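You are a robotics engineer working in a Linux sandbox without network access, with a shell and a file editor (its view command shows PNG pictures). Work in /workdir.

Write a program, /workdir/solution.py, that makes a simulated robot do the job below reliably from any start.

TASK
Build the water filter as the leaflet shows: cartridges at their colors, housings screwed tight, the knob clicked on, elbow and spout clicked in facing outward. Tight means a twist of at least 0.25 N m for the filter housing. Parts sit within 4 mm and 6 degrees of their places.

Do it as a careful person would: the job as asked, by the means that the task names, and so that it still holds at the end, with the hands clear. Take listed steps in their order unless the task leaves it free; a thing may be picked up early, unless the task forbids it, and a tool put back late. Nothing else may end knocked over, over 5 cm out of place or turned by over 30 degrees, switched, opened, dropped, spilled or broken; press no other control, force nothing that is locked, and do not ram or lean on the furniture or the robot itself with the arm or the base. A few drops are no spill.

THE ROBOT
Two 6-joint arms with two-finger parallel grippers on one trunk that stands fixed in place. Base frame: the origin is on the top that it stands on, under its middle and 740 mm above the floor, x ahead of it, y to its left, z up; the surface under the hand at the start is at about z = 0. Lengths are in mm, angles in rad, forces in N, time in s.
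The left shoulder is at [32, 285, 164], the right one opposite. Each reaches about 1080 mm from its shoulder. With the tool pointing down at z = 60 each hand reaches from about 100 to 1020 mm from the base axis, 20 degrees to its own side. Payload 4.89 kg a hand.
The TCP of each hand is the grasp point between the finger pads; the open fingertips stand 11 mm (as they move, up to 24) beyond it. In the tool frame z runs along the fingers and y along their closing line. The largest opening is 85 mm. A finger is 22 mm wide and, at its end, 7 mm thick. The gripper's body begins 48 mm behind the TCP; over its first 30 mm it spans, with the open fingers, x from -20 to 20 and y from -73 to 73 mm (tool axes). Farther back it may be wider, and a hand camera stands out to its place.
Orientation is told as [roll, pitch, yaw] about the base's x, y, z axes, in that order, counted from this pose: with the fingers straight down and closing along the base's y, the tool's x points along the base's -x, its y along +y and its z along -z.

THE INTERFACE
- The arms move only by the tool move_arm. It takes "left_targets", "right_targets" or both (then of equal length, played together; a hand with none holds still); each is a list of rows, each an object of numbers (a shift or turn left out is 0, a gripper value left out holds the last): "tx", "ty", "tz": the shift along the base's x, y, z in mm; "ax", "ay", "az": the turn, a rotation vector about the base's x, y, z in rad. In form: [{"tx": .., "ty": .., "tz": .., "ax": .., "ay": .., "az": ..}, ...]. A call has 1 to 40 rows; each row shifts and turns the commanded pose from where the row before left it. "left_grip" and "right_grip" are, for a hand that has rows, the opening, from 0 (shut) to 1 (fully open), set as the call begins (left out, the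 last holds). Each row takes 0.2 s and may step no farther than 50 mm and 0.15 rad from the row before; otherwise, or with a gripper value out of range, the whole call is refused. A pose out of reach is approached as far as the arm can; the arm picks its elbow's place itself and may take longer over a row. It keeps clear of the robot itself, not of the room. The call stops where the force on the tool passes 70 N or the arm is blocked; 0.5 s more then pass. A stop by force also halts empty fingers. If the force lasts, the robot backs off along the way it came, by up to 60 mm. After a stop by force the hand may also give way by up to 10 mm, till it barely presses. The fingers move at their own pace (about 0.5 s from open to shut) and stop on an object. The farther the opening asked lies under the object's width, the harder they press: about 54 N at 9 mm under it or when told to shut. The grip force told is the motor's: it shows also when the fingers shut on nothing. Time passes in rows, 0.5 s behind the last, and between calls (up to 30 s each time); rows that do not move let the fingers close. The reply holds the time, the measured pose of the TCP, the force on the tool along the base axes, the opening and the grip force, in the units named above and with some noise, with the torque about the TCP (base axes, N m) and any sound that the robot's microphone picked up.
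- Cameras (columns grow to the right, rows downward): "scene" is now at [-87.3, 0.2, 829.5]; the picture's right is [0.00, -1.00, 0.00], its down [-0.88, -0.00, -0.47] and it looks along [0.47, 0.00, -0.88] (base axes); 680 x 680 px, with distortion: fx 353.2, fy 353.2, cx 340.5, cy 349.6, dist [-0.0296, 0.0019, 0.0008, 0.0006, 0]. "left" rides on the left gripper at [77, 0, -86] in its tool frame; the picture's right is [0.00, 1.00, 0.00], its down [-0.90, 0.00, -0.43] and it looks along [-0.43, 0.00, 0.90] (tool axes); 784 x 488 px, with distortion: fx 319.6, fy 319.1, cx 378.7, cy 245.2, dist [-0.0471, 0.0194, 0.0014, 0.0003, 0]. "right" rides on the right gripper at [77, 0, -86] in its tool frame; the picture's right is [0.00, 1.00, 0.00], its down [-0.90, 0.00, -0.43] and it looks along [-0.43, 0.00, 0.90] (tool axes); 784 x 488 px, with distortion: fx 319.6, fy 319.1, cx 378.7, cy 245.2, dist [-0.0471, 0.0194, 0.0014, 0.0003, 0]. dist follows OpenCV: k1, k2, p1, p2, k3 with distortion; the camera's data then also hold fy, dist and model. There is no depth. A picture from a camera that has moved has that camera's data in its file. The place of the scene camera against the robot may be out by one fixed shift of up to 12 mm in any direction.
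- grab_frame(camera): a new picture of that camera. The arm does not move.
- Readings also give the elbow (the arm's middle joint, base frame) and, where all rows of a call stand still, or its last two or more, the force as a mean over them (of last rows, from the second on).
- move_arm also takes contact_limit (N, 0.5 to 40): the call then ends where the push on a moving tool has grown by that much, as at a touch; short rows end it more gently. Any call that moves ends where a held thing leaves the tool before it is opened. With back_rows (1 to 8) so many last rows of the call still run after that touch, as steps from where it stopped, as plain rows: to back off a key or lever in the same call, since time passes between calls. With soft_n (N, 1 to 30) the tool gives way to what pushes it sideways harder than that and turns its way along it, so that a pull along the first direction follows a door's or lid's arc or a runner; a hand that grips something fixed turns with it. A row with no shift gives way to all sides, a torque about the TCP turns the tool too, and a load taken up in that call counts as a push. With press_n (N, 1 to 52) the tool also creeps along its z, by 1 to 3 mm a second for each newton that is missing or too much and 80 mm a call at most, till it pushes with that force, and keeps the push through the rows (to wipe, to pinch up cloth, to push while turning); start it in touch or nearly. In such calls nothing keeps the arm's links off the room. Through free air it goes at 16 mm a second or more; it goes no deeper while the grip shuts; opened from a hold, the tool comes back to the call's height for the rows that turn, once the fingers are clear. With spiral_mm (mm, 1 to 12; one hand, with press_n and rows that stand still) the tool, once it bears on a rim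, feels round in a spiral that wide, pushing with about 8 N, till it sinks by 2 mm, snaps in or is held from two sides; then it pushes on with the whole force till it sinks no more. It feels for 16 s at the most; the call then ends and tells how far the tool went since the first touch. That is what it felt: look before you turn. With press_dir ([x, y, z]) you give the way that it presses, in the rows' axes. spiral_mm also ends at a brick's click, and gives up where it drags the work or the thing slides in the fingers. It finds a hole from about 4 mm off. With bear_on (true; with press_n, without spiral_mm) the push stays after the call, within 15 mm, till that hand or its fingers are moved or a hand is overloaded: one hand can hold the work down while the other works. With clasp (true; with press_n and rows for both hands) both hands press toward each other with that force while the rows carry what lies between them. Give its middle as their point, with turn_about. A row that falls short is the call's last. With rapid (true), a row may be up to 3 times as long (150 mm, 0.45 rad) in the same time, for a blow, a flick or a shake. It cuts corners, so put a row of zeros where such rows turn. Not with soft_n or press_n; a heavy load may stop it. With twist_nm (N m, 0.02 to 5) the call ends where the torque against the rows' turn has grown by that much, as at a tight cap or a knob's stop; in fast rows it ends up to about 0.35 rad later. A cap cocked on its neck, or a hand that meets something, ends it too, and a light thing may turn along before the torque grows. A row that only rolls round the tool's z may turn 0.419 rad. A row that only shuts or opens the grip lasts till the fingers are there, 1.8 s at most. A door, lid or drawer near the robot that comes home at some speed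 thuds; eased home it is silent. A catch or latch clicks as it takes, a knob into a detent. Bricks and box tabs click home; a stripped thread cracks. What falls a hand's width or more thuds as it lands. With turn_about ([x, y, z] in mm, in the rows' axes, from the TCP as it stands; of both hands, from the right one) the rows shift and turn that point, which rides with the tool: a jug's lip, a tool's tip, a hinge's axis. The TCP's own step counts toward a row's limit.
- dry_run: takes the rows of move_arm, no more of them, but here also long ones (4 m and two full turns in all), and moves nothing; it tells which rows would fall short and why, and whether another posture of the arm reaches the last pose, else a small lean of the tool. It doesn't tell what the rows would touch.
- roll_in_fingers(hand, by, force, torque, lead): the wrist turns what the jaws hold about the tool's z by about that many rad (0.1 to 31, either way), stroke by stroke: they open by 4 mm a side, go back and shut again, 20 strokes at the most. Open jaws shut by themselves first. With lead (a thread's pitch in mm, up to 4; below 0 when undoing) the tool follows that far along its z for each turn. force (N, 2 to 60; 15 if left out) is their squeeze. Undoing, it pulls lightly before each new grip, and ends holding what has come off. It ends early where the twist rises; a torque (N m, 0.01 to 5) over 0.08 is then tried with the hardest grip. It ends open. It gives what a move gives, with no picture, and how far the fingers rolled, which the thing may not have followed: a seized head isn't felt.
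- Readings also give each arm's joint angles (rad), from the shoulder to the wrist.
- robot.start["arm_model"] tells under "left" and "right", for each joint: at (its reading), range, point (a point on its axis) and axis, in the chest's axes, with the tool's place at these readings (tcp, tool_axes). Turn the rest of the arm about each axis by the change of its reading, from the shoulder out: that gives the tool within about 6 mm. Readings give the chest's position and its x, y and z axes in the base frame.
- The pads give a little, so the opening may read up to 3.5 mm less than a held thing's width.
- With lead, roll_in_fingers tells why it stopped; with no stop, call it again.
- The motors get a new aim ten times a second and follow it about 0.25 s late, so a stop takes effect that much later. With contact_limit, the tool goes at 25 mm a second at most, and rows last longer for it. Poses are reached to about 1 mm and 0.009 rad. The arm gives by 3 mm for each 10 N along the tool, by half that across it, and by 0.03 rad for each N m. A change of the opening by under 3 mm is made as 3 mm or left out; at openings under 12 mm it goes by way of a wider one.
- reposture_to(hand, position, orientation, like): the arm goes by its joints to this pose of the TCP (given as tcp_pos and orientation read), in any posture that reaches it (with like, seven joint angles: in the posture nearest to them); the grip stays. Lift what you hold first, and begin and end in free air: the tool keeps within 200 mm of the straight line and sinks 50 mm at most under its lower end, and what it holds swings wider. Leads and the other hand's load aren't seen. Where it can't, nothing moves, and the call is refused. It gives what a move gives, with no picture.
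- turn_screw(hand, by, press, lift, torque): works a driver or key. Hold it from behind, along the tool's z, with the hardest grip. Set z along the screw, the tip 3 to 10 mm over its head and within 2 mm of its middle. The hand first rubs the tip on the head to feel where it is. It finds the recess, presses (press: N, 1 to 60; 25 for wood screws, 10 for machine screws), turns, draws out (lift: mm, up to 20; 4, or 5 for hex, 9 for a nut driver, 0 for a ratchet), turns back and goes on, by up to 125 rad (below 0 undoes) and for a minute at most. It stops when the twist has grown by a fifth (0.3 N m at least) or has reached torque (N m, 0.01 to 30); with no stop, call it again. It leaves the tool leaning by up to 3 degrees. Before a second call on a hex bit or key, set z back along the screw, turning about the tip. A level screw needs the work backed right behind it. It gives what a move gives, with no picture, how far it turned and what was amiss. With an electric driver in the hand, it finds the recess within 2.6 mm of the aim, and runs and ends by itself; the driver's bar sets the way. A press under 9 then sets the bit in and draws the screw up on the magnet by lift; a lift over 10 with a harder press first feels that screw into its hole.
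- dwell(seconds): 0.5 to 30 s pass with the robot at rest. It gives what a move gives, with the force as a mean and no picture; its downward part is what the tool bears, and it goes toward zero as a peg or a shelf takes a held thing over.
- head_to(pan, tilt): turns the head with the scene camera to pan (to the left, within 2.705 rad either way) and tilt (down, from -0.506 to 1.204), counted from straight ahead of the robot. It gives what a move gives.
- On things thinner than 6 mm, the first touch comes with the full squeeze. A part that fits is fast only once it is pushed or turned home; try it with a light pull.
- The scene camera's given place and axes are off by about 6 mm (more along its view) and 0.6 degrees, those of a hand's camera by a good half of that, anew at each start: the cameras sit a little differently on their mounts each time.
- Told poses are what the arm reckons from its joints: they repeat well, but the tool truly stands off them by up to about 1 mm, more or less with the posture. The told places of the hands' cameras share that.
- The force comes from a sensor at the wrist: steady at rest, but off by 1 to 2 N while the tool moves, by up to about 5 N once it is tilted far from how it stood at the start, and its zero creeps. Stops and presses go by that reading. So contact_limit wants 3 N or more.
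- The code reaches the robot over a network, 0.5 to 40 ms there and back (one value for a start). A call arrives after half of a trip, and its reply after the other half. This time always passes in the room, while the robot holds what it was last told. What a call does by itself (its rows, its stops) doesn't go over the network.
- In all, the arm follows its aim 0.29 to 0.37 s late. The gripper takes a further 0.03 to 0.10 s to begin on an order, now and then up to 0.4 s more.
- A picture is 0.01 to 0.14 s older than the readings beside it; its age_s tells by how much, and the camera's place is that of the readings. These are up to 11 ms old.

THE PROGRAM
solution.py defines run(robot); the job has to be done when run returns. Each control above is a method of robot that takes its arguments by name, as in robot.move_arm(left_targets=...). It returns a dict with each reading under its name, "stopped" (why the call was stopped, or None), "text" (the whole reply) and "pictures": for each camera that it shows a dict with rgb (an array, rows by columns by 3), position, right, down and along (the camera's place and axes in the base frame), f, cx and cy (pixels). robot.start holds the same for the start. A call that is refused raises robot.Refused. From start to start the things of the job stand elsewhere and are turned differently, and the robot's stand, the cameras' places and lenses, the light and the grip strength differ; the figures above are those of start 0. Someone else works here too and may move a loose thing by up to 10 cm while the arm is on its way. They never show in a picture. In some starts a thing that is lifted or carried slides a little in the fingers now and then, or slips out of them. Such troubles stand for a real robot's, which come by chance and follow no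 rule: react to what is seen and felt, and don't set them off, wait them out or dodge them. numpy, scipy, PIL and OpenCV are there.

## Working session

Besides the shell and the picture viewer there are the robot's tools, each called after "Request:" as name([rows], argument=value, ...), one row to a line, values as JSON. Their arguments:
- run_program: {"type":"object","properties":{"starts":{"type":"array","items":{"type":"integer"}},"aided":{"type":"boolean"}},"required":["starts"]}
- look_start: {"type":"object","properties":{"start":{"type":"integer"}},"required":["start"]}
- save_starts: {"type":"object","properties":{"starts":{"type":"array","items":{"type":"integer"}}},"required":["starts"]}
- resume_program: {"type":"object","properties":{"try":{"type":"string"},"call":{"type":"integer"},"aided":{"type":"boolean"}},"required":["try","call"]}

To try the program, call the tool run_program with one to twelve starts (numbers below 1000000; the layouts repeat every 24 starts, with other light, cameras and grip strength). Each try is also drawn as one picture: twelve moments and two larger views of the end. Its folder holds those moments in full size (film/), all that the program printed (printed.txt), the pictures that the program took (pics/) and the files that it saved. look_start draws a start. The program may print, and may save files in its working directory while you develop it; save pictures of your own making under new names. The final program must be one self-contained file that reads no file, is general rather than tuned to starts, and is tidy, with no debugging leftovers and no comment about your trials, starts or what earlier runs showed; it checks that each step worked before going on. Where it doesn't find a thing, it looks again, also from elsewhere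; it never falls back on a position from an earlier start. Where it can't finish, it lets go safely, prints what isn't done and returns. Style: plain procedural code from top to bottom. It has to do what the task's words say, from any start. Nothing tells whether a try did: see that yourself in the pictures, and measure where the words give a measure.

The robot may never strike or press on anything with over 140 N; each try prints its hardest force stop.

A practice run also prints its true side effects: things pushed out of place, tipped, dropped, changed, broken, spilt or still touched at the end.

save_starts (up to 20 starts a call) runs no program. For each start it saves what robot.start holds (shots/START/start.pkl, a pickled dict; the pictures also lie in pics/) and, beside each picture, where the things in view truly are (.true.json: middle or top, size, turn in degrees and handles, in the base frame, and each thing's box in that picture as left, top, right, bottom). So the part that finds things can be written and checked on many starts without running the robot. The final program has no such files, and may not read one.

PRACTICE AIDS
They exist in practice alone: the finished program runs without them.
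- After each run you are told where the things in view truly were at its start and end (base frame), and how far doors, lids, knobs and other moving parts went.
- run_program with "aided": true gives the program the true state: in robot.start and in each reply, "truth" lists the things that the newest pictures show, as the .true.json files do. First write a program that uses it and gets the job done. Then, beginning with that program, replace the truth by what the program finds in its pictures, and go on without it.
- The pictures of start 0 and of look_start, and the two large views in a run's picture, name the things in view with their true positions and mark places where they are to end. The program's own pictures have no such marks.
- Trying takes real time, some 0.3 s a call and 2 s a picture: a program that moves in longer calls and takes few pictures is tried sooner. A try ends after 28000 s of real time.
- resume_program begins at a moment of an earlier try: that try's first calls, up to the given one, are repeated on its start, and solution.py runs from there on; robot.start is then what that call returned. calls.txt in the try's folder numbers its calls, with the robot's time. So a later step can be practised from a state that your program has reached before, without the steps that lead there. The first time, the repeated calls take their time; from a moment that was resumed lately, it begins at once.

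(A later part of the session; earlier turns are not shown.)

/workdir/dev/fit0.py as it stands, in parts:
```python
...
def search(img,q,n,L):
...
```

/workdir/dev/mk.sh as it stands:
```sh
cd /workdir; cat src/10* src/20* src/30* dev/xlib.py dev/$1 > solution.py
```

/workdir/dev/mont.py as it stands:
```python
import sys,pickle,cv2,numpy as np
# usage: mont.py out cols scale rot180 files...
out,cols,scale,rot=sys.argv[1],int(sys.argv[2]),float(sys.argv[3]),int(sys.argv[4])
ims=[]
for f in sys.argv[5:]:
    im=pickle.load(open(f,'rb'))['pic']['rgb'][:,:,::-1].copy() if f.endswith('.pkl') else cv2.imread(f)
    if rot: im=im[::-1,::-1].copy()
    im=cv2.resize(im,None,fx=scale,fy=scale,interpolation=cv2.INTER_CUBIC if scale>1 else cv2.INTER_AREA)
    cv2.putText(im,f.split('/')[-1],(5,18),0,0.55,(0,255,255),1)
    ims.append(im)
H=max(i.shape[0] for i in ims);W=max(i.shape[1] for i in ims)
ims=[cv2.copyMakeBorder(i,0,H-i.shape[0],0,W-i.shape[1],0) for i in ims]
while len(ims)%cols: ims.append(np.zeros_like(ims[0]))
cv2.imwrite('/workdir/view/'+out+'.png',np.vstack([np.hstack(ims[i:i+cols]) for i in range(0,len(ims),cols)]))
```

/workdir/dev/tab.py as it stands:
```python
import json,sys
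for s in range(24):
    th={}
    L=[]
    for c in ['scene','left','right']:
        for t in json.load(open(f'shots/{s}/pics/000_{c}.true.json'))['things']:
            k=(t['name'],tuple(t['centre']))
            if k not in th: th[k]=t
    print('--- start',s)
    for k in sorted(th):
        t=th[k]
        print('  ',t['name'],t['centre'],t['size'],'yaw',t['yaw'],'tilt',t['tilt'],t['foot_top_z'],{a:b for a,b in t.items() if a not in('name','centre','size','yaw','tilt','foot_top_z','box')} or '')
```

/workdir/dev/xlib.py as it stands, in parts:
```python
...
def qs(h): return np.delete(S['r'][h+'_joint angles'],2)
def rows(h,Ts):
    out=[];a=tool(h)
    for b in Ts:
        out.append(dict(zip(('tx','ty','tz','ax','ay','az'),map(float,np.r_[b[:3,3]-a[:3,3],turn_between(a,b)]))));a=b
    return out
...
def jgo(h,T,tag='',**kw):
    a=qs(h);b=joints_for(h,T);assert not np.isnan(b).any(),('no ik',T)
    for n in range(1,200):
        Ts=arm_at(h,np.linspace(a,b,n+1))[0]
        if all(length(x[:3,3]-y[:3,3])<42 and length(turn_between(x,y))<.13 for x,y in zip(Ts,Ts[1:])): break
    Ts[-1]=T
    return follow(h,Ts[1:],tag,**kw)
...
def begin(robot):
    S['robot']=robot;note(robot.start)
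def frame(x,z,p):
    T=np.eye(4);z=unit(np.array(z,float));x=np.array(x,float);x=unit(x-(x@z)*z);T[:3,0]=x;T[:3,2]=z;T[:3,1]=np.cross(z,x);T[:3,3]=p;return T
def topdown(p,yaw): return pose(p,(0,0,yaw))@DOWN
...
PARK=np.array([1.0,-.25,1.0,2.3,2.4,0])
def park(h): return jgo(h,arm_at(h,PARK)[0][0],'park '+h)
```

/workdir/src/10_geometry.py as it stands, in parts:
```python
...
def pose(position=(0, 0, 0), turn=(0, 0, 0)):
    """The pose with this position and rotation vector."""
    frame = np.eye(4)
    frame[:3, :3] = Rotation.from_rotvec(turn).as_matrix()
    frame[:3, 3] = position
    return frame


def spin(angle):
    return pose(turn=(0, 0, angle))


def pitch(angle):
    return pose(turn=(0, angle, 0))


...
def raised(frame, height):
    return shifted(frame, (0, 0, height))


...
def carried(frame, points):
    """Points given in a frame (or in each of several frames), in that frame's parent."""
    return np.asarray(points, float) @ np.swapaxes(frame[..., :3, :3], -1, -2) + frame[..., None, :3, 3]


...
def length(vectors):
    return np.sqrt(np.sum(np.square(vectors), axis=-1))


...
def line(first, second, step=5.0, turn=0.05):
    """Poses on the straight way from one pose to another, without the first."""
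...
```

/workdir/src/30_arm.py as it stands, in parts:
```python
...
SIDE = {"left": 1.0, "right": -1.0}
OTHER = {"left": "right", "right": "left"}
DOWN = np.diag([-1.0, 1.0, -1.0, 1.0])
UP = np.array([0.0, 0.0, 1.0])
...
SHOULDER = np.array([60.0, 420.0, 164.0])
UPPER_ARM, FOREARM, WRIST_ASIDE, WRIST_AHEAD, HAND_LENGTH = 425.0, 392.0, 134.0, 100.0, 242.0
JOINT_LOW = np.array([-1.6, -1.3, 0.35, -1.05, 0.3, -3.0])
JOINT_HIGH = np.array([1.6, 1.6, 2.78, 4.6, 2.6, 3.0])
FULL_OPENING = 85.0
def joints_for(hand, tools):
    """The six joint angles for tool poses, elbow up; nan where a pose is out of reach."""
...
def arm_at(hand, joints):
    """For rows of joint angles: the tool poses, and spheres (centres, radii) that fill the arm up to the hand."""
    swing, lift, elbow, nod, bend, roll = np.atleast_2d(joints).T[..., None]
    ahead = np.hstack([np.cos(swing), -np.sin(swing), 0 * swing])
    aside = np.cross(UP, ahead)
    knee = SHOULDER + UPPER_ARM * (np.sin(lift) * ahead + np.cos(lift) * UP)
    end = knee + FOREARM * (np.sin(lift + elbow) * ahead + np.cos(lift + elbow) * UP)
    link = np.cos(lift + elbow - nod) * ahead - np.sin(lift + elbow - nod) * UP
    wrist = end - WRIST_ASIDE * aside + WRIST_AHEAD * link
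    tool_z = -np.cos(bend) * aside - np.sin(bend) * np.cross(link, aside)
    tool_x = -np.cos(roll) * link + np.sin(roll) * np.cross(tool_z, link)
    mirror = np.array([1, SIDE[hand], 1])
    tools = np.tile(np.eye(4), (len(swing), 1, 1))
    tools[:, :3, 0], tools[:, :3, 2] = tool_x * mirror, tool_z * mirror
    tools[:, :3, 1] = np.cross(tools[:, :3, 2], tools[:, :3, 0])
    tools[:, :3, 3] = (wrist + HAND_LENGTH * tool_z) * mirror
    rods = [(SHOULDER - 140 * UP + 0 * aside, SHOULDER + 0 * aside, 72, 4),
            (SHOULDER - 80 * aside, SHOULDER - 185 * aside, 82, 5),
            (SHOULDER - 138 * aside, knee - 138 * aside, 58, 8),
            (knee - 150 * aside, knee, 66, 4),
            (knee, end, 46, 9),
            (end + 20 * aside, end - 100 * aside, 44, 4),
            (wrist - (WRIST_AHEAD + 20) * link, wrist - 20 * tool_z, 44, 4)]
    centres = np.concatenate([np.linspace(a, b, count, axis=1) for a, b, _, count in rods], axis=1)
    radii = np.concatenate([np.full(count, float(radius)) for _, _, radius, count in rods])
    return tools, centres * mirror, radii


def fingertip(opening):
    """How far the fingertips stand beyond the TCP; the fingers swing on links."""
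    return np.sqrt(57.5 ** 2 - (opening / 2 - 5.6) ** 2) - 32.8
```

```bash
cd /workdir; grep -v "272.0, 393\|604.0, 307\|^left_\|^right_" runs/030_start0/printed.txt | cut -c1-350;  tail -3 runs/030_start0/calls.txt;  python3 dev/mont.py a 2 1 0 runs/030_start0/{parked,t5}.pkl
```

```text
up t 390.1 [231.  141.5 285.6] ('err', array([-0.3,  0. ,  0.2]), array([-0.  , -0.23,  0.11])) F [0.1, 2.0, -1.4] M [-0.14, 0.22, 0.24] w 39.6 0.0  
park right t 398.1 [ 274.5 -168.5  958.5] ('err', array([ 0.11, -0.12, -0.69]), array([-0.05, -0.09, -0.04])) F [-1.8, -1.3, -0.7] M [-0.03, -0.13, 0.19] w 39.6 0.0  
[ 1.   -0.25  1.    2.3   2.4  -0.  ]
park left t 403.2 [274.1 169.1 959.6] ('err', array([-0.29,  0.72,  0.41]), array([ 0.1 ,  0.05, -0.13])) F [-0.3, -1.7, 0.0] M [0.01, -0.02, 0.26] w 70.4 0.1  
[ 1.   -0.25  1.    2.29  2.4   0.  ]
0 [np.float64(-0.7791712262962276), np.float64(-0.020841492119465017), np.float64(0.7727876173340565), np.float64(1.561630964331341), np.float64(2.326469654844241)]
3.141592653589793 [np.float64(2.3624214272935653), np.float64(nan), np.float64(-2.3688050362557367), np.float64(-1.5799616892584523), np.float64(-0.8151229987455524)]
over t 407.8 [155.7 144.4 267.7] ('err', array([-0.12, -0.83,  0.02]), array([-0.22, -0.24,  0.11])) F [0.6, -0.8, 0.5] M [0.1, 0.1, -0.02] w 30.4 0.0  
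at t 409.2 [156.1 145.3 151.3] ('err', array([0.28, 0.07, 0.12]), array([0.11, 0.23, 0.11])) F [0.8, -0.5, 0.4] M [0.03, 0.11, -0.04] w 30.4 0.1  
grip t 410.3 [156.1 145.2 151.4]  F [-0.3, -0.8, 0.4] M [0.06, 0.05, -0.02] w 8.0 53.9  
   truth filter spout [157.0, 114.0, 114.0] yaw -88.0 tilt 0 [33.0, 195.0]
turn t 415.6 [155.8 139.6 151.2] ('err', array([-0.07,  0.37,  0.02]), array([-0.11,  0.  , -0.31])) F [-0.2, -0.7, 0.2] M [0.02, 0.09, -0.02] w 8.0 53.8  
   truth filter spout [156.0, 171.0, 114.0] yaw 89.0 tilt 0 [33.0, 195.0]
   truth water filter base [177.0, -10.0, 33.0] yaw 89.0 tilt 0 [0.0, 65.0]
p8 t 417.2 [155.8 139.1 151.1]  F [-1.4, 0.5, 8.5] M [0.1, 0.13, -0.03] w 8.0 53.5  
p15 t 418.9 [156.1 139.1 151.1]  F [-2.9, 1.9, 14.2] M [0.14, 0.15, -0.02] w 8.0 53.4  
p22 t 420.5 [156.2 139.2 151. ]  F [-4.0, 0.9, 21.5] M [0.16, 0.18, -0.02] w 8.0 53.5  
p30 t 422.1 [155.6 139.  150.2]  F [-4.6, 4.4, 29.3] M [0.2, 0.27, 0.0] w 8.0 53.1  ['heard: snap']
   truth filter spout [156.0, 170.0, 113.0] yaw 89.0 tilt 0 [32.0, 194.0]
   truth water filter base [177.0, -10.0, 33.0] yaw 89.0 tilt 0 [0.0, 65.0]
grip t 424.1 [155.4 139.2 150.1]  F [0.5, -0.8, 0.4] M [0.09, 0.07, -0.02] w 30.4 0.1  
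up t 425.9 [155.7 139.8 289.7] ('err', array([  0.3,   0.6, -10.4]), array([0., 0., 0.])) F [0.0, 0.8, 0.0] M [-0.13, 0.0, -0.04] w 30.4 0.0  
   truth filter spout [156.0, 170.0, 113.0] yaw 89.0 tilt 0 [32.0, 194.0]
park left t 431.4 [274.4 167.9 959.4] ('err', array([ 0.01, -0.48,  0.21]), array([-0.14,  0.34,  0.16])) F [0.3, -1.5, -0.8] M [-0.03, -0.12, 0.18] w 30.4 0.0  
357 425.9 s move_arm
358 425.9 s grab_frame
359 431.4 s move_arm
```

View /workdir/view/a.png

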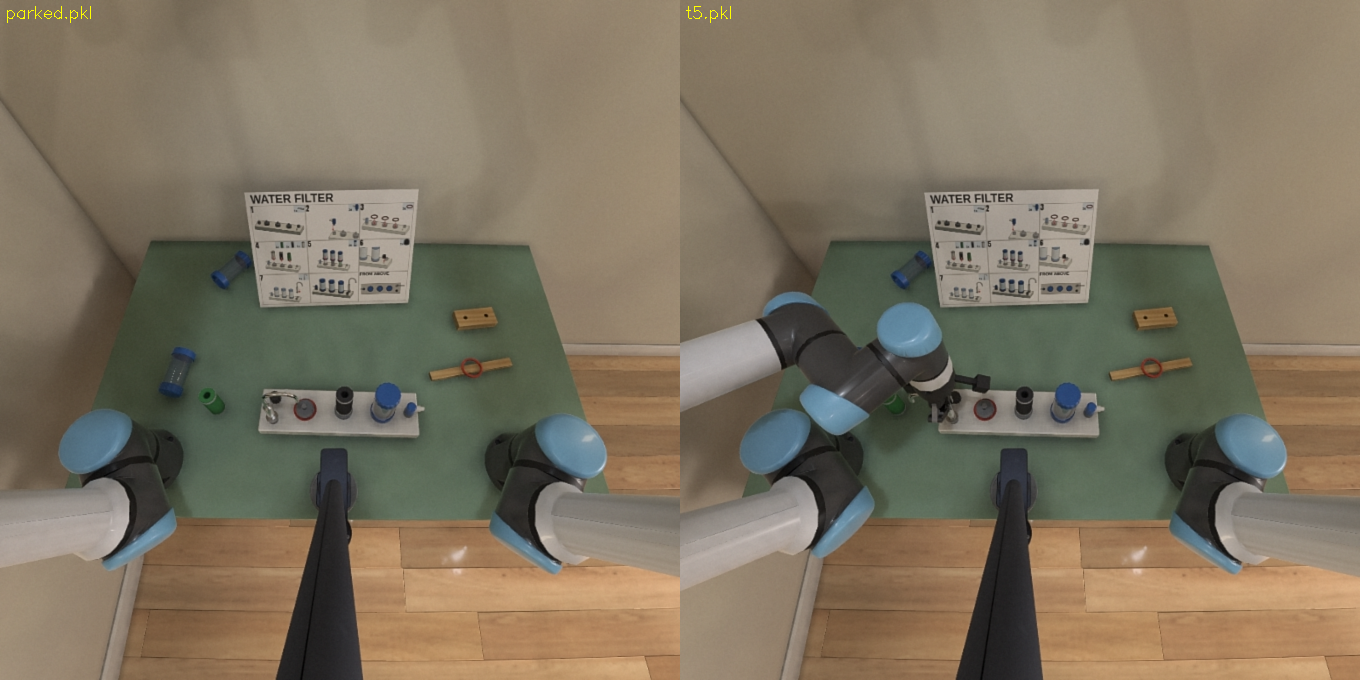

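```bash
cd /workdir
cat > dev/x3.py <<'EOF'
def run(robot):
    begin(robot);rng=np.random.default_rng(0);out=[]
    for h in ('left','right'):
        jgo(h,topdown((400,150*SIDE[h],420),0),'mid',grip=60)
        n=0
        while n<260:
            p=np.array([rng.uniform(80,420),SIDE[h]*rng.uniform(-330,650),rng.uniform(20,200)])
            az=rng.uniform(-np.pi,np.pi);tilt=rng.choice([0,0,.3,.6,.8,1.0])
            T=pose(p,(0,0,az))@pitch(tilt)@spin(rng.uniform(-np.pi,np.pi))@DOWN
            U=raised(T,260);a=qs(h);b=joints_for(h,U)
            if np.isnan(b).any():continue
            q=joints_for(h,T)
            if not np.isnan(q).any():
                c,r=arm_at(h,q)[1:];c2,r2=arm_at(OTHER[h],PARK)[1:]
                hp=carried(T,[(0,0,0),(85,0,-100),(0,0,-120),(0,0,-200),(0,0,-280)])
                near=min((length(hp[:,None]-c[0,:17])-r[:17]).min(),(length(np.r_[hp,c[0]][:,None]-c2[0])-r2).min(),length(hp[:,:2]).min())
                if near>110 and q[2]<2.55: continue
            Ts=list(arm_at(h,np.linspace(a,b,15)[1:])[0])+list(line(U,T,10))
            try: r=robot.dry_run(**{h+'_targets':rows(h,Ts[:40])})
            except robot.Refused as e: print('refused',e);continue
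            n+=1
            if n<8: print(r['text'])
            out.append((h,np.array(Ts),r['text']))
        park(h)
    pickle.dump(out,open('dry.pkl','wb'))
EOF
sed -i 's/JOINT_HIGH = np.array(\[1.6, 1.6, 2.78/JOINT_HIGH = np.array([1.6, 1.6, 2.86/' src/30_arm.py; sh dev/mk.sh x3.py
```

```text
(no output)
```

Request:
resume_program(try="030_start0", call=359)

```text
start 0: the program ran to its end; ended at 460 s after 524 calls; force stops 0; side effects: none; picture: runs/031_start0/film.png
truly, at the start (base frame, mm): water filter base middle [177.0, -10.0, 33.0], turned 89.0 degrees; seal ring middle [281.0, -266.0, 15.0], turned -80.0 degrees; white filter cartridge middle [358.0, 122.0, 45.0], turned 51.0 degrees; seal ring middle [296.0, -349.0, 15.0], turned -80.0 degrees; black filter cartridge middle [404.0, 474.0, 45.0], turned -133.0 degrees; seal ring middle [311.0, -432.0, 15.0], turned -80.0 degrees; green filter cartridge middle [172.0, 278.0, 45.0], turned 60.0 degrees; filter housing middle [364.0, 258.0, 28.0], turned 39.0 degrees; filter housing middle [272.0, 393.0, 28.0], turned 173.0 degrees; filter housing middle [604.0, 307.0, 28.0], turned -35.0 degrees; inlet elbow middle [432.0, -217.0, 9.0], turned -32.0 degrees; flow knob middle [354.0, -124.0, 11.0], turned -126.0 degrees; filter spout middle [533.0, -439.0, 10.0], turned -20.0 degrees; water filter leaflet middle [594.0, 10.0, 133.0], turned -87.0 degrees; spout holder middle [457.0, -389.0, 11.0], turned -79.0 degrees
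truly, at the end (base frame, mm): water filter base middle [177.0, -10.0, 33.0], turned 89.0 degrees; white filter cartridge middle [175.0, -111.0, 95.0], turned -39.0 degrees; seal ring middle [300.0, -349.0, 15.0], turned -79.0 degrees; black filter cartridge middle [177.0, -21.0, 95.0], turned 136.0 degrees; seal ring middle [179.0, 70.0, 33.0], turned -87.0 degrees; green filter cartridge middle [190.0, 285.0, 45.0], turned 47.0 degrees; filter housing middle [175.0, -110.0, 92.0], turned 4.0 degrees; filter housing middle [272.0, 393.0, 28.0], turned 173.0 degrees; filter housing middle [604.0, 307.0, 28.0], turned -35.0 degrees; inlet elbow middle [173.0, -181.0, 55.0], turned 87.0 degrees; flow knob middle [205.0, 141.0, 41.0], turned -125.0 degrees; filter spout middle [156.0, 170.0, 113.0], turned 89.0 degrees
mid t 435.3 [400.2 150.4 419.4] ('err', array([ 0.2,  0.4, -0.6]), array([-0.29, -0.23,  0.23])) F [0.9, 0.5, 0.8] M [-0.07, 0.1, -0.03] w 60.4 0.0  
every row is in reach
left hand would fall short: row 30, 31, 32, 33, 34, 35, 36, 37, 38, 39, 40 (row 30: the arm would meet the robot's body; short by 10.0 mm and 0.0 rad; no clear posture reaches the last pose from here; it does with the tool turned by [-0.244, 0.07, 0.0] rad about the base axes)
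every row is in reach
every row is in reach
every row is in reach
every row is in reach
every row is in reach
park left t 445.6 [274.2 168.7 959.8] ('err', array([-0.19,  0.32,  0.61]), array([0.32, 0.25, 0.28])) F [0.0, -0.8, 0.4] M [0.02, 0.03, 0.09] w 60.4 0.0  
mid t 449.4 [ 399.6 -150.1  420.2] ('err', array([-0.4, -0.1,  0.2]), array([-0.12, -0.29, -0.23])) F [-0.6, 0.9, -0.2] M [-0.1, -0.05, -0.01] w 60.8 0.1  
right hand would fall short: row 35, 36, 37, 38, 39, 40 (row 35: the arm would meet the robot's body; short by 8.0 mm and 0.0 rad; another posture of the arm reaches the last pose)
every row is in reach
every row is in reach
right hand would fall short: row 31, 32, 33, 34, 35, 36, 37, 38, 39, 40 (row 31: the arm would meet the robot's body; short by 8.0 mm and 0.0 rad; no clear posture reaches the last pose from here; it does with the tool turned by [-0.07, 0.244, 0.0] rad about the base axes)
every row is in reach
every row is in reach
every row is in reach
park right t 459.6 [ 274.2 -168.3  959.2] ('err', array([-0.19,  0.08,  0.01]), array([-0.13,  0.31,  0.01])) F [-0.9, -2.1, -0.2] M [-0.04, -0.08, 0.3] w 60.8 0.1
```

```bash
cd /workdir; head -c 3000 runs/031_start0/printed.txt; tail -3 runs/031_start0/calls.txt
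```

```text
mid t 435.3 [400.2 150.4 419.4] ('err', array([ 0.2,  0.4, -0.6]), array([-0.29, -0.23,  0.23])) F [0.9, 0.5, 0.8] M [-0.07, 0.1, -0.03] w 60.4 0.0  
every row is in reach
left hand would fall short: row 30, 31, 32, 33, 34, 35, 36, 37, 38, 39, 40 (row 30: the arm would meet the robot's body; short by 10.0 mm and 0.0 rad; no clear posture reaches the last pose from here; it does with the tool turned by [-0.244, 0.07, 0.0] rad about the base axes)
every row is in reach
every row is in reach
every row is in reach
every row is in reach
every row is in reach
park left t 445.6 [274.2 168.7 959.8] ('err', array([-0.19,  0.32,  0.61]), array([0.32, 0.25, 0.28])) F [0.0, -0.8, 0.4] M [0.02, 0.03, 0.09] w 60.4 0.0  
mid t 449.4 [ 399.6 -150.1  420.2] ('err', array([-0.4, -0.1,  0.2]), array([-0.12, -0.29, -0.23])) F [-0.6, 0.9, -0.2] M [-0.1, -0.05, -0.01] w 60.8 0.1  
right hand would fall short: row 35, 36, 37, 38, 39, 40 (row 35: the arm would meet the robot's body; short by 8.0 mm and 0.0 rad; another posture of the arm reaches the last pose)
every row is in reach
every row is in reach
right hand would fall short: row 31, 32, 33, 34, 35, 36, 37, 38, 39, 40 (row 31: the arm would meet the robot's body; short by 8.0 mm and 0.0 rad; no clear posture reaches the last pose from here; it does with the tool turned by [-0.07, 0.244, 0.0] rad about the base axes)
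every row is in reach
every row is in reach
every row is in reach
park right t 459.6 [ 274.2 -168.3  959.2] ('err', array([-0.19,  0.08,  0.01]), array([-0.13,  0.31,  0.01])) F [-0.9, -2.1, -0.2] M [-0.04, -0.08, 0.3] w 60.8 0.1  
881 455.7 s dry_run
882 455.8 s dry_run
883 459.6 s move_arm
```

```bash
cd /workdir; python3 - <<'EOF'
s=open('src/30_arm.py').read()
a=s.index('    rods = [(SHOULDER - 140')
s=s[:a]+'''    rods = [(SHOULDER - 140 * UP + 0 * aside, SHOULDER + 0 * aside, 72, 4),
            (SHOULDER - 80 * aside, SHOULDER - 185 * aside, 82, 5),
            (SHOULDER - 138 * aside, knee - 138 * aside, 58, 8),
            (knee - 150 * aside, knee, 66, 4),
            (knee, end, 46, 9),
            (end + 20 * aside, end - 100 * aside, 44, 4),
            (wrist - (WRIST_AHEAD + 20) * link, wrist - 20 * tool_z, 44, 4)]
    centres, radii = spheres_along(rods)
    return tools, centres * mirror, radii


def spheres_along(rods):
    """The centres and radii of spheres strung along rods (one end, other end, radius, count)."""
    return (np.concatenate([np.linspace(a, b, count, axis=-2) for a, b, _, count in rods], axis=-2),
            np.concatenate([np.full(count, float(radius)) for _, _, radius, count in rods]))


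def fingertip(opening):
    """How far the fingertips stand beyond the TCP; the fingers swing on links."""
    return np.sqrt(57.5 ** 2 - (opening / 2 - 5.6) ** 2) - 32.8


def hand_spheres(opening):
    """Spheres that fill a hand, in its tool frame."""
    half, tip = opening / 2, fingertip(opening)
    finger = [((x, half + 3.75, tip - 3.3), (x, half + 3.75, tip - 34), 3.75, 6) for x in (-7.7, 0, 7.7)]
    for x in (-1, 1):
        finger += [((5 * x, half + 7, tip - 12), (5 * x, half + 7, tip - 36), 6.5, 4),
                   ((5 * x, half + 13, tip - 40), (5 * x, half + 23, tip - 52), 10, 2),
                   ((10 * x, half + 9, tip - 46), (10 * x, 16, -72), 10, 5)]
    finger += [((0, half + 23, tip - 56), (0, 49 + opening / 7, -62 - opening / 3.5), 15, 3)]
    centres, radii = spheres_along(finger)
    body = spheres_along([((0, -9, -68), (0, 9, -68), 21, 2), ((0, -28, -88), (0, 28, -88), 22, 3),
                          ((0, 0, -125), (0, 0, -290), 42, 6), ((-38, 0, -96), (-38, 0, -108), 24, 2),
                          ((82, -6, -100), (82, 6, -100), 28, 2), ((45, 0, -122), (60, 0, -118), 18, 2)])
    return np.vstack([centres, centres * (1, -1, 1), body[0]]), np.hstack([radii, radii, body[1]])
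'''
open('src/30_arm.py','w').write(s)
EOF
cat > dev/load.py <<'EOF'
import glob,sys,pickle
for _f in sorted(glob.glob('/workdir/src/*.py')): exec(compile(open(_f).read(),_f,'exec'))
np.set_printoptions(precision=2, suppress=True, linewidth=170)
D=np.radians
EOF
cat > dev/t9.py <<'EOF'
exec(open('/workdir/dev/load.py').read())
import re
PARK=np.array([1.0,-.25,1.0,2.3,2.4,0])
out=pickle.load(open('/workdir/runs/031_start0/dry.pkl','rb'))
names=sum([[n]*k for n,k in zip(['base','sh','upper','knee','fore','w1','w2'],[4,5,8,4,9,4,4])],[])
hc,hr=hand_spheres(60);hn=['finger']*(len(hr)-17)+['palm']*5+['body']*6+['box']*2+['cam']*4
mc,mr=spheres_along([((0,0,30),(0,0,80),45,2),((-40,0,110),(40,0,110),30,4),((0,0,100),(-87,0,830),20,25)])
def gaps(h,T):
    q=joints_for(h,T)
    if np.isnan(q).any(): return None
    _,c,r=arm_at(h,q);c=c[0];_,c2,r2=arm_at(OTHER[h],PARK);c2=c2[0]
    A=np.r_[c[21:],carried(T,hc)];R=np.r_[r[21:],hr];N=names[21:]+hn
    g={}
    d=length(A[:,None]-c[:17])-R[:,None]-r[:17];d[:6]=999;i,j=np.unravel_index(d.argmin(),d.shape);g['own']=(d.min(),N[i],names[j])
    d=length(A[17:,None]-c[21:30])-R[17:,None]-r[21:30];i,j=np.unravel_index(d.argmin(),d.shape);g['fore']=(d.min(),N[i+17],'fore')
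    d=length(A[:,None]-c2)-R[:,None]-r2;i,j=np.unravel_index(d.argmin(),d.shape);g['other']=(d.min(),N[i],names[j])
    d=length(A[:,None]-mc)-R[:,None]-mr;i,j=np.unravel_index(d.argmin(),d.shape);g['mast']=(d.min(),N[i],j)
    return q,g
ok=[];bad=[]
for h,Ts,t in out:
    m=re.search(r'\(row (\d+): ([^;]*); short by ([\d.]+) mm and ([\d.]+)',t)
    n=int(m[1])-1 if m else len(Ts[:40])
    for T in Ts[10:n]:
        g=gaps(h,T)
        if g: ok.append(g)
    if m and n>14:
        g=gaps(h,raised(Ts[n],float(m[3])))
        if g: bad.append((m[2][-12:],g,Ts[n][:3,3]))
print(len(ok),len(bad))
from collections import defaultdict
B=defaultdict(list);O=defaultdict(list)
for why,(q,g),p in bad:
    k=min(g,key=lambda k:g[k][0])
    if q[2]>2.73: B[('elbow',)].append(round(q[2],2));continue
    B[(why,k)+g[k][1:]].append(int(g[k][0]))
for q,g in ok:
    for k in g: O[(k,)+g[k][1:]].append(g[k][0])
for k in sorted(B,key=str): print(k,sorted(map(float,B[k])),'min ok',round(min(O.get(k[1:],[999]))))
print(max(q[2] for q,g in ok))
EOF
python3 dev/t9.py
```

```text
12830 182
("robot's body", 'fore', 'body', 'fore') [51.0, 79.0, 79.0, 79.0, 79.0, 79.0] min ok 16
("robot's body", 'fore', 'cam', 'fore') [20.0] min ok -22
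("robot's body", 'mast', 'body', np.int64(16)) [-28.0] min ok -29
("robot's body", 'mast', 'body', np.int64(20)) [-31.0] min ok -32
("robot's body", 'mast', 'body', np.int64(21)) [-21.0] min ok -32
("robot's body", 'mast', 'cam', np.int64(1)) [-11.0] min ok -14
("robot's body", 'mast', 'cam', np.int64(5)) [-7.0] min ok -22
("robot's body", 'mast', 'cam', np.int64(9)) [-16.0] min ok -18
("robot's body", 'mast', 'fore', np.int64(13)) [-3.0] min ok -3
("robot's body", 'mast', 'fore', np.int64(14)) [-12.0] min ok -12
("robot's body", 'mast', 'fore', np.int64(15)) [0.0, 1.0] min ok 1
("robot's body", 'mast', 'fore', np.int64(16)) [36.0, 75.0] min ok 9
("robot's body", 'mast', 'w2', np.int64(13)) [-36.0, -12.0] min ok -22
("robot's body", 'mast', 'w2', np.int64(18)) [-51.0] min ok -48
("robot's body", 'mast', 'w2', np.int64(20)) [-48.0] min ok -49
("robot's body", 'mast', 'w2', np.int64(5)) [-38.0] min ok -40
("robot's body", 'other', 'cam', 'base') [-10.0] min ok -12
("robot's body", 'own', 'cam', 'sh') [-26.0, -16.0, -15.0, -14.0, -14.0, -13.0, -11.0, -9.0, -9.0, -8.0, -7.0, -7.0] min ok -26
("robot's body", 'own', 'finger', 'base') [8.0, 9.0, 17.0, 19.0, 21.0, 23.0, 23.0, 24.0] min ok 8
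("robot's body", 'own', 'finger', 'sh') [-29.0, -12.0, -8.0, -5.0, -4.0, -3.0, -3.0, -2.0, -2.0, -2.0, -1.0, 0.0, 0.0, 0.0, 1.0, 1.0, 1.0, 1.0, 1.0, 1.0, 1.0, 1.0, 1.0, 2.0, 2.0, 2.0, 2.0, 2.0, 2.0, 2.0, 3.0, 3.0, 3.0, 3.0, 3.0, 3.0, 3.0, 4.0, 4.0, 4.0, 5.0, 5.0, 5.0, 5.0, 5.0, 6.0, 6.0, 6.0, 6.0, 6.0, 6.0, 7.0, 7.0, 9.0, 10.0, 10.0, 10.0, 12.0, 12.0, 12.0, 18.0, 22.0, 50.0, 52.0] min ok -31
("robot's body", 'own', 'finger', 'upper') [-11.0, 3.0, 8.0, 11.0, 16.0] min ok -12
('elbow',) [2.73, 2.74, 2.76, 2.76, 2.76, 2.76, 2.76, 2.76, 2.76, 2.76, 2.76, 2.76, 2.76, 2.76, 2.76, 2.76, 2.76, 2.76, 2.76, 2.76, 2.77, 2.77, 2.77, 2.77, 2.77, 2.77, 2.77, 2.77, 2.77, 2.77, 2.77, 2.77, 2.77, 2.77, 2.77, 2.77, 2.77, 2.77, 2.77, 2.77, 2.77, 2.77, 2.77, 2.77, 2.77, 2.77, 2.78, 2.78, 2.78, 2.78, 2.78, 2.78, 2.78, 2.78, 2.78, 2.79] min ok 999
('he other arm', 'other', 'body', 'sh') [17.0] min ok 7
('he other arm', 'other', 'body', 'upper') [-8.0, -2.0, 2.0] min ok -9
('he other arm', 'other', 'cam', 'base') [6.0] min ok -12
('he other arm', 'other', 'cam', 'sh') [4.0] min ok -18
('he other arm', 'other', 'finger', 'base') [9.0, 14.0] min ok 11
('he other arm', 'other', 'finger', 'sh') [-13.0, 1.0, 3.0, 16.0] min ok -14
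2.7991019235263876
```

```bash
cd /workdir; cat >> dev/t9.py <<'EOF'
for why,(q,g),p in bad:
    k=min(g,key=lambda k:g[k][0])
    if q[2]<2.73 and g[k][0]>16: print(q,p,k,g[k])
import collections
print(collections.Counter(re.search(r'\(row (\d+): ([^;]*);',t)[2] for h,Ts,t in out if 'short' in t))
Q=np.array([q for q,g in ok]);print(Q.min(0),Q.max(0))
EOF
python3 dev/t9.py | tail -28; python3 dev/tab.py | cut -c1-330 | head -60
```

```text
('he other arm', 'other', 'cam', 'sh') [4.0] min ok -18
('he other arm', 'other', 'finger', 'base') [9.0, 14.0] min ok 11
('he other arm', 'other', 'finger', 'sh') [-13.0, 1.0, 3.0, 16.0] min ok -14
2.7991019235263876
[1.32 0.62 1.08 1.7  1.57 2.93] [ 112.22 -325.2   208.13] other (np.float64(16.829419523103013), 'finger', 'sh')
[-0.99 -0.94  2.41  1.46  1.57  2.94] [252.03 469.2  209.07] own (np.float64(50.58259585929912), 'finger', 'sh')
[-0.62 -0.55  2.23  0.71  1.25 -2.39] [211.19 268.95 259.55] own (np.float64(18.028299024179404), 'finger', 'sh')
[ 0.23 -0.76  2.28  0.93  2.15  0.79] [126.46 402.63 264.57] own (np.float64(23.15229686940799), 'finger', 'base')
[ 1.38  0.79  1.11  1.31  2.15 -1.67] [ 180.57 -211.84   98.61] other (np.float64(17.264076972216202), 'body', 'sh')
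[-0.22 -0.37  2.34  1.06  2.07  1.1 ] [164.83 425.79 194.79] own (np.float64(17.26718645118403), 'finger', 'base')
[-0.95 -0.93  1.92  0.99  1.57  2.74] [220.01 412.67 378.79] fore (np.float64(79.87197502859138), 'body', 'fore')
[-1.2  -0.95  2.27  1.85  1.87  0.83] [203.42 619.7  350.21] mast (np.float64(36.531685567324445), 'fore', np.int64(16))
[-0.71 -0.92  2.07  1.15  1.57 -2.45] [238.38 396.23 333.2 ] fore (np.float64(79.87197502859135), 'body', 'fore')
[-0.9  -0.92  2.03  1.1   1.57  2.96] [ 234.05 -423.24  344.27] fore (np.float64(79.87197502859135), 'body', 'fore')
[-0.94 -0.94  1.86  0.92  1.57 -1.34] [ 209.7  -398.23  399.44] fore (np.float64(79.87197502859141), 'body', 'fore')
[ 1.07 -1.06  2.39  1.26  2.17  2.65] [ 107.15 -337.79  247.28] own (np.float64(21.851204001424776), 'finger', 'base')
[-1.01 -0.95  2.11  1.    0.58  1.57] [ 393.87 -319.55  414.79] fore (np.float64(51.65042377194598), 'body', 'fore')
[ 1.07 -1.19  2.36  1.2   2.17  2.5 ] [  97.66 -356.87  271.93] own (np.float64(24.084357724282853), 'finger', 'base')
[-1.04 -0.97  2.13  1.43  1.44  0.3 ] [ 288.96 -482.55  350.5 ] mast (np.float64(75.72486371480784), 'fore', np.int64(16))
[-0.32 -0.59  2.12  0.53  1.58  1.7 ] [ 105.58 -296.64  313.67] own (np.float64(16.51148799560437), 'finger', 'upper')
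[-0.94 -0.94  2.09  1.16  1.57 -1.43] [ 237.13 -434.77  322.23] fore (np.float64(79.8719750285913), 'body', 'fore')
[ 0.41 -0.82  2.32  1.1   2.02  0.87] [ 128.68 -360.03  231.3 ] own (np.float64(23.294922186786238), 'finger', 'base')
[-0.73 -0.93  2.26  1.33  1.57 -1.9 ] [ 254.28 -413.21  264.74] own (np.float64(52.8405023042381), 'finger', 'sh')
[ 1.04 -0.52  2.27  0.88  2.16 -0.69] [ 103.55 -345.85  253.09] fore (np.float64(20.540609630913863), 'cam', 'fore')
[-1.12 -0.55  2.27  0.82  2.09 -1.38] [  99.57 -471.92  249.07] own (np.float64(19.375140558273927), 'finger', 'base')
[-0.23 -0.67  2.21  0.62  2.04  1.04] [  82.35 -400.45  289.43] own (np.float64(22.488969099961153), 'finger', 'sh')
Counter({"the arm would meet the robot's body": 197, 'the arm would meet the other arm': 15})
[-1.6  -1.3   0.37  0.27  0.57 -3.  ] [1.59 0.98 2.8  4.19 2.56 2.99]
--- start 0
   black filter cartridge [404.0, 474.0, 45.0] [37.0, 37.0, 90.0] yaw -133.0 tilt 0 [0.0, 90.0] 
   filter housing [272.0, 393.0, 28.0] [56.0, 56.0, 114.0] yaw 173.0 tilt 91 [-1.0, 56.0] 
   filter housing [364.0, 258.0, 28.0] [56.0, 56.0, 114.0] yaw 39.0 tilt 91 [-1.0, 56.0] 
   filter housing [604.0, 307.0, 28.0] [56.0, 56.0, 114.0] yaw -35.0 tilt 91 [-1.0, 56.0] 
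   filter spout [533.0, -439.0, 10.0] [84.0, 28.0, 161.0] yaw -20.0 tilt 95 [-12.0, 33.0] 
   flow knob [354.0, -124.0, 11.0] [27.0, 27.0, 22.0] yaw -126.0 tilt 0 [0.0, 22.0] 
   green filter cartridge [172.0, 278.0, 45.0] [37.0, 37.0, 90.0] yaw 60.0 tilt 0 [0.0, 90.0] 
   inlet elbow [432.0, -217.0, 9.0] [40.0, 22.0, 45.0] yaw -32.0 tilt 90 [-5.0, 24.0] 
   seal ring [281.0, -266.0, 15.0] [54.0, 54.0, 5.0] yaw -80.0 tilt 0 [12.0, 17.0] 
   seal ring [296.0, -349.0, 15.0] [54.0, 54.0, 5.0] yaw -80.0 tilt 0 [12.0, 17.0] 
   seal ring [311.0, -432.0, 15.0] [54.0, 54.0, 5.0] yaw -80.0 tilt 0 [12.0, 17.0] 
   spout holder [457.0, -389.0, 11.0] [110.0, 52.0, 22.0] yaw -79.0 tilt 0 [0.0, 22.0] 
   water filter base [177.0, -10.0, 33.0] [370.0, 104.0, 65.0] yaw 89.0 tilt 0 [0.0, 65.0] 
   water filter leaflet [594.0, 10.0, 133.0] [420.0, 193.0, 265.0] yaw -87.0 tilt 0 [0.0, 265.0] 
   white filter cartridge [358.0, 122.0, 45.0] [37.0, 37.0, 90.0] yaw 51.0 tilt 0 [0.0, 90.0] 
--- start 1
   black filter cartridge [272.0, 388.0, 45.0] [37.0, 37.0, 90.0] yaw 56.0 tilt 0 [0.0, 90.0] 
   filter housing [265.0, 307.0, 57.0] [56.0, 56.0, 114.0] yaw -88.0 tilt 0 [0.0, 114.0] 
   filter housing [348.0, 190.0, 28.0] [56.0, 56.0, 114.0] yaw 34.0 tilt 91 [-1.0, 56.0] 
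   filter housing [475.0, 203.0, 28.0] [56.0, 56.0, 114.0] yaw 163.0 tilt 91 [-1.0, 56.0] 
   filter spout [509.0, -489.0, 10.0] [84.0, 28.0, 161.0] yaw 28.0 tilt 95 [-12.0, 33.0] 
   flow knob [421.0, -146.0, 11.0] [27.0, 27.0, 22.0] yaw -156.0 tilt 0 [0.0, 22.0] 
   green filter cartridge [180.0, 257.0, 45.0] [37.0, 37.0, 90.0] yaw 106.0 tilt 0 [0.0, 90.0] 
   inlet elbow [521.0, -333.0, 9.0] [40.0, 22.0, 45.0] yaw -36.0 tilt 90 [-5.0, 24.0] 
   seal rest [361.0, -429.0, 6.0] [220.0, 22.0, 12.0] yaw -103.0 tilt 0 [0.0, 12.0] 
   seal ring [342.0, -511.0, 15.0] [54.0, 54.0, 5.0] yaw -103.0 tilt 0 [12.0, 17.0] 
   seal ring [361.0, -429.0, 15.0] [54.0, 54.0, 5.0] yaw -103.0 tilt 0 [12.0, 17.0] 
   seal ring [380.0, -346.0, 15.0] [54.0, 54.0, 5.0] yaw -103.0 tilt 0 [12.0, 17.0] 
   spout holder [488.0, -405.0, 11.0] [110.0, 52.0, 22.0] yaw -59.0 tilt 0 [0.0, 22.0] 
   water filter base [225.0, -66.0, 33.0] [370.0, 104.0, 65.0] yaw -51.0 tilt 0 [0.0, 65.0] 
   water filter leaflet [616.0, -99.0, 133.0] [420.0, 193.0, 265.0] yaw -88.0 tilt 0 [0.0, 265.0] 
   white filter cartridge [252.0, 150.0, 45.0] [37.0, 37.0, 90.0] yaw 98.0 tilt 0 [0.0, 90.0] 
--- start 2
   filter housing [344.0, 357.0, 57.0] [56.0, 56.0, 114.0] yaw -63.0 tilt 0 [0.0, 114.0] 
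   filter housing [476.0, 509.0, 28.0] [56.0, 56.0, 114.0] yaw 177.0 tilt 91 [-1.0, 56.0] 
   filter housing [479.0, 339.0, 28.0] [56.0, 56.0, 114.0] yaw -11.0 tilt 91 [-1.0, 56.0] 
   filter spout [432.0, -405.0, 10.0] [84.0, 28.0, 161.0] yaw -46.0 tilt 95 [-12.0, 33.0] 
   flow knob [341.0, -228.0, 11.0] [27.0, 27.0, 22.0] yaw 8.0 tilt 0 [0.0, 22.0] 
   green filter cartridge [297.0, 487.0, 45.0] [37.0, 37.0, 90.0] yaw 95.0 tilt 0 [0.0, 90.0] 
   inlet elbow [430.0, -142.0, 9.0] [40.0, 22.0, 45.0] yaw 87.0 tilt 90 [-5.0, 24.0] 
   seal ring [178.0, -195.0, 15.0] [54.0, 54.0, 5.0] yaw -67.0 tilt 0 [12.0, 17.0] 
   seal ring [211.0, -273.0, 15.0] [54.0, 54.0, 5.0] yaw -67.0 tilt 0 [12.0, 17.0] 
   seal ring [244.0, -350.0, 15.0] [54.0, 54.0, 5.0] yaw -67.0 tilt 0 [12.0, 17.0] 
   spout holder [447.0, -245.0, 11.0] [110.0, 52.0, 22.0] yaw -90.0 tilt 0 [0.0, 22.0] 
   water filter base [316.0, 82.0, 33.0] [370.0, 104.0, 65.0] yaw -48.0 tilt 0 [0.0, 65.0] 
   water filter leaflet [627.0, 50.0, 133.0] [420.0, 193.0, 265.0] yaw -94.0 tilt 0 [0.0, 265.0] 
--- start 3
   black filter cartridge [192.0, 443.0, 45.0] [37.0, 37.0, 90.0] yaw -20.0 tilt 0 [0.0, 90.0] 
   filter housing [374.0, 264.0, 28.0] [56.0, 56.0, 114.0] yaw -54.0 tilt 91 [-1.0, 56.0] 
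   filter housing [446.0, 92.0, 28.0] [56.0, 56.0, 114.0] yaw -64.0 tilt 91 [-8.0, 63.0] 
   filter housing [488.0, 393.0, 28.0] [56.0, 56.0, 114.0] yaw 79.0 tilt 91 [-1.0, 56.0] 
   filter spout [396.0, -334.0, 10.0] [84.0, 28.0, 161.0] yaw 4.0 tilt 95 [-12.0, 33.0] 
   flow knob [330.0, -304.0, 11.0] [27.0, 27.0, 22.0] yaw -8.0 tilt 0 [0.0, 22.0] 
   green filter cartridge [249.0, 273.0, 45.0] [37.0, 37.0, 90.0] yaw 140.0 tilt 0 [0.0, 90.0] 
   inlet elbow [391.0, -194.0, 9.0] [40.0, 22.0, 45.0] yaw 168.0 tilt 90 [-5.0, 24.0] 
   seal ring [227.0, -312.0, 15.0] [54.0, 54.0, 5.0] yaw -109.0 tilt 0 [12.0, 17.0] 
   seal ring [255.0, -232.0, 15.0] [54.0, 54.0, 5.0] yaw -109.0 tilt 0 [12.0, 17.0] 
   spout holder [432.0, -288.0, 11.0] [110.0, 52.0, 22.0] yaw -70.0 tilt 0 [0.0, 22.0] 
   water filter base [310.0, -39.0, 33.0] [370.0, 104.0, 65.0] yaw -13.0 tilt 0 [0.0, 65.0] Traceback (most recent call last):
  File "/workdir/dev/tab.py", line 12, in <module>
    print('  ',t['name'],t['centre'],t['size'],'yaw',t['yaw'],'tilt',t['tilt'],t['foot_top_z'],{a:b for a,b in t.items() if a not in('name','centre','size','yaw','tilt','foot_top_z','box')} or '')
    ~~~~~^^^^^^^^^^^^^^^^^^^^^^^^^^^^^^^^^^^^^^^^^^^^^^^^^^^^^^^^^^^^^^^^^^^^^^^^^^^^^^^^^^^^^^^^^^^^^^^^^^^^^^^^^^^^^^^^^^^^^^^^^^^^^^^^^^^^^^^^^^^^^^^^^^^^^^^^^^^^^^^^^^^^^^^^^^^^^^^^^^^^^^^^^^^
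BrokenPipeError: [Errno 32] Broken pipe
```

```bash
cd /workdir; cat > dev/t9.py <<'EOF'
exec(open('/workdir/dev/load.py').read())
import re
from scipy.optimize import minimize
PARK=np.array([1.0,-.25,1.0,2.3,2.4,0])
out=pickle.load(open('/workdir/runs/031_start0/dry.pkl','rb'))
hc,hr=hand_spheres(60)
ok=[];bad=[]
for h,Ts,t in out:
    m=re.search(r'\(row (\d+): ([^;]*); short by ([\d.]+) mm and ([\d.]+)',t)
    n=int(m[1])-1 if m else len(Ts[:40])
    M=np.diag([1,SIDE[h],1,1.])
    ok+=[M@T@M for T in Ts[max(14,n-6):n]]
    if m and n>14: bad.append(M@raised(Ts[n],float(m[3])-1)@M)
def prep(T):
    q=joints_for('left',np.array(T));q=q[~np.isnan(q).any(1)];q=q[q[:,2]<2.735]
    tools,c,r=arm_at('left',q)
    return q,np.concatenate([c,carried(tools,hc)],1),np.r_[r,hr]
P=[prep(ok),prep(bad)];_,c2,r2=arm_at('right',PARK);c2=c2[0]
def gap(p,P):
    q,c,r=P
    aside=np.stack([np.sin(q[:,0]),np.cos(q[:,0]),0*q[:,0]],1)
    own,ro=spheres_along([(SHOULDER-140*UP+0*aside,SHOULDER+p[0]*UP+0*aside,p[1],5),(SHOULDER-60*aside,SHOULDER-p[2]*aside,p[3],5)])
    own=np.concatenate([own,c[:,9:17]],1);ro=np.r_[ro,np.full(8,p[4])]
    g=(length(c[:,30:,None]-own[:,None])-r[30:,None]-ro).min((1,2))
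    mc,mr=spheres_along([((0,0,30),(0,0,80),45,2),((-40,0,110),(40,0,110),28,4),((0,0,100),(-87,0,830),p[5],25)])
    g=np.minimum(g,(length(c[:,9:,None]-mc)-r[9:,None]-mr).min((1,2)))
    g=np.minimum(g,(length(c[:,21:,None]-c2)-r[21:,None]-r2).min((1,2)))
    return g
for p in ([0,72,185,82,58,20],[20,80,175,82,60,14],[25,80,165,82,60,14],[20,82,160,84,62,14],[20,80,150,90,62,14]):
    a,b=gap(p,P[0]),gap(p,P[1])
    print(p,'bad',np.percentile(b,[5,25,50,75,90,95,99,100]),'ok<8',(a<8).sum(),len(a))
p=[20,82,160,84,62,14];b=gap(p,P[1])
for i in np.argsort(-b)[:8]: print(b[i],P[1][0][i],P[1][1][i,38])
EOF
python3 dev/t9.py
```

```text
[0, 72, 185, 82, 58, 20] bad [-30.02 -11.6    0.86   5.31  14.03  18.38  21.95  23.14] ok<8 543 2752
[20, 80, 175, 82, 60, 14] bad [-25.19 -10.58   0.08   3.56   7.23  13.59  19.98  25.64] ok<8 530 2752
[25, 80, 165, 82, 60, 14] bad [-23.12 -10.11  -1.16   3.14   7.    13.54  19.98  25.64] ok<8 529 2752
[20, 82, 160, 84, 62, 14] bad [-23.49 -10.95  -1.61   2.41   5.4   11.79  19.48  25.64] ok<8 549 2752
[20, 80, 150, 90, 62, 14] bad [-25.13 -14.47  -6.22  -1.47   3.72  11.49  19.48  25.64] ok<8 630 2752
25.635755914238615 [-0.71 -0.92  2.07  1.15  1.57 -2.45] [270.35 382.97 323.23]
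20.10050071819579 [-0.73 -0.93  2.26  1.34  1.57 -1.9 ] [288.38 419.19 251.77]
17.63625957370145 [-0.62 -0.55  2.23  0.71  1.25 -2.39] [234.93 244.77 254.08]
16.388357521018932 [1.32 0.62 1.08 1.7  1.57 2.93] [  78.23 -318.66  201.16]
15.94767184214433 [ 1.38  0.79  1.11  1.32  2.15 -1.67] [ 183.25 -228.19   76.28]
13.955913731776803 [1.31 0.58 1.19 1.77 1.57 1.11] [ 128.89 -276.16  183.92]
12.254959721354965 [-0.32 -0.59  2.12  0.53  1.58  1.7 ] [ 74.09 289.88 337.07]
10.376837668318132 [-1.44 -0.86  2.41  0.68  0.99  0.54] [299.8  337.03 229.6 ]
```

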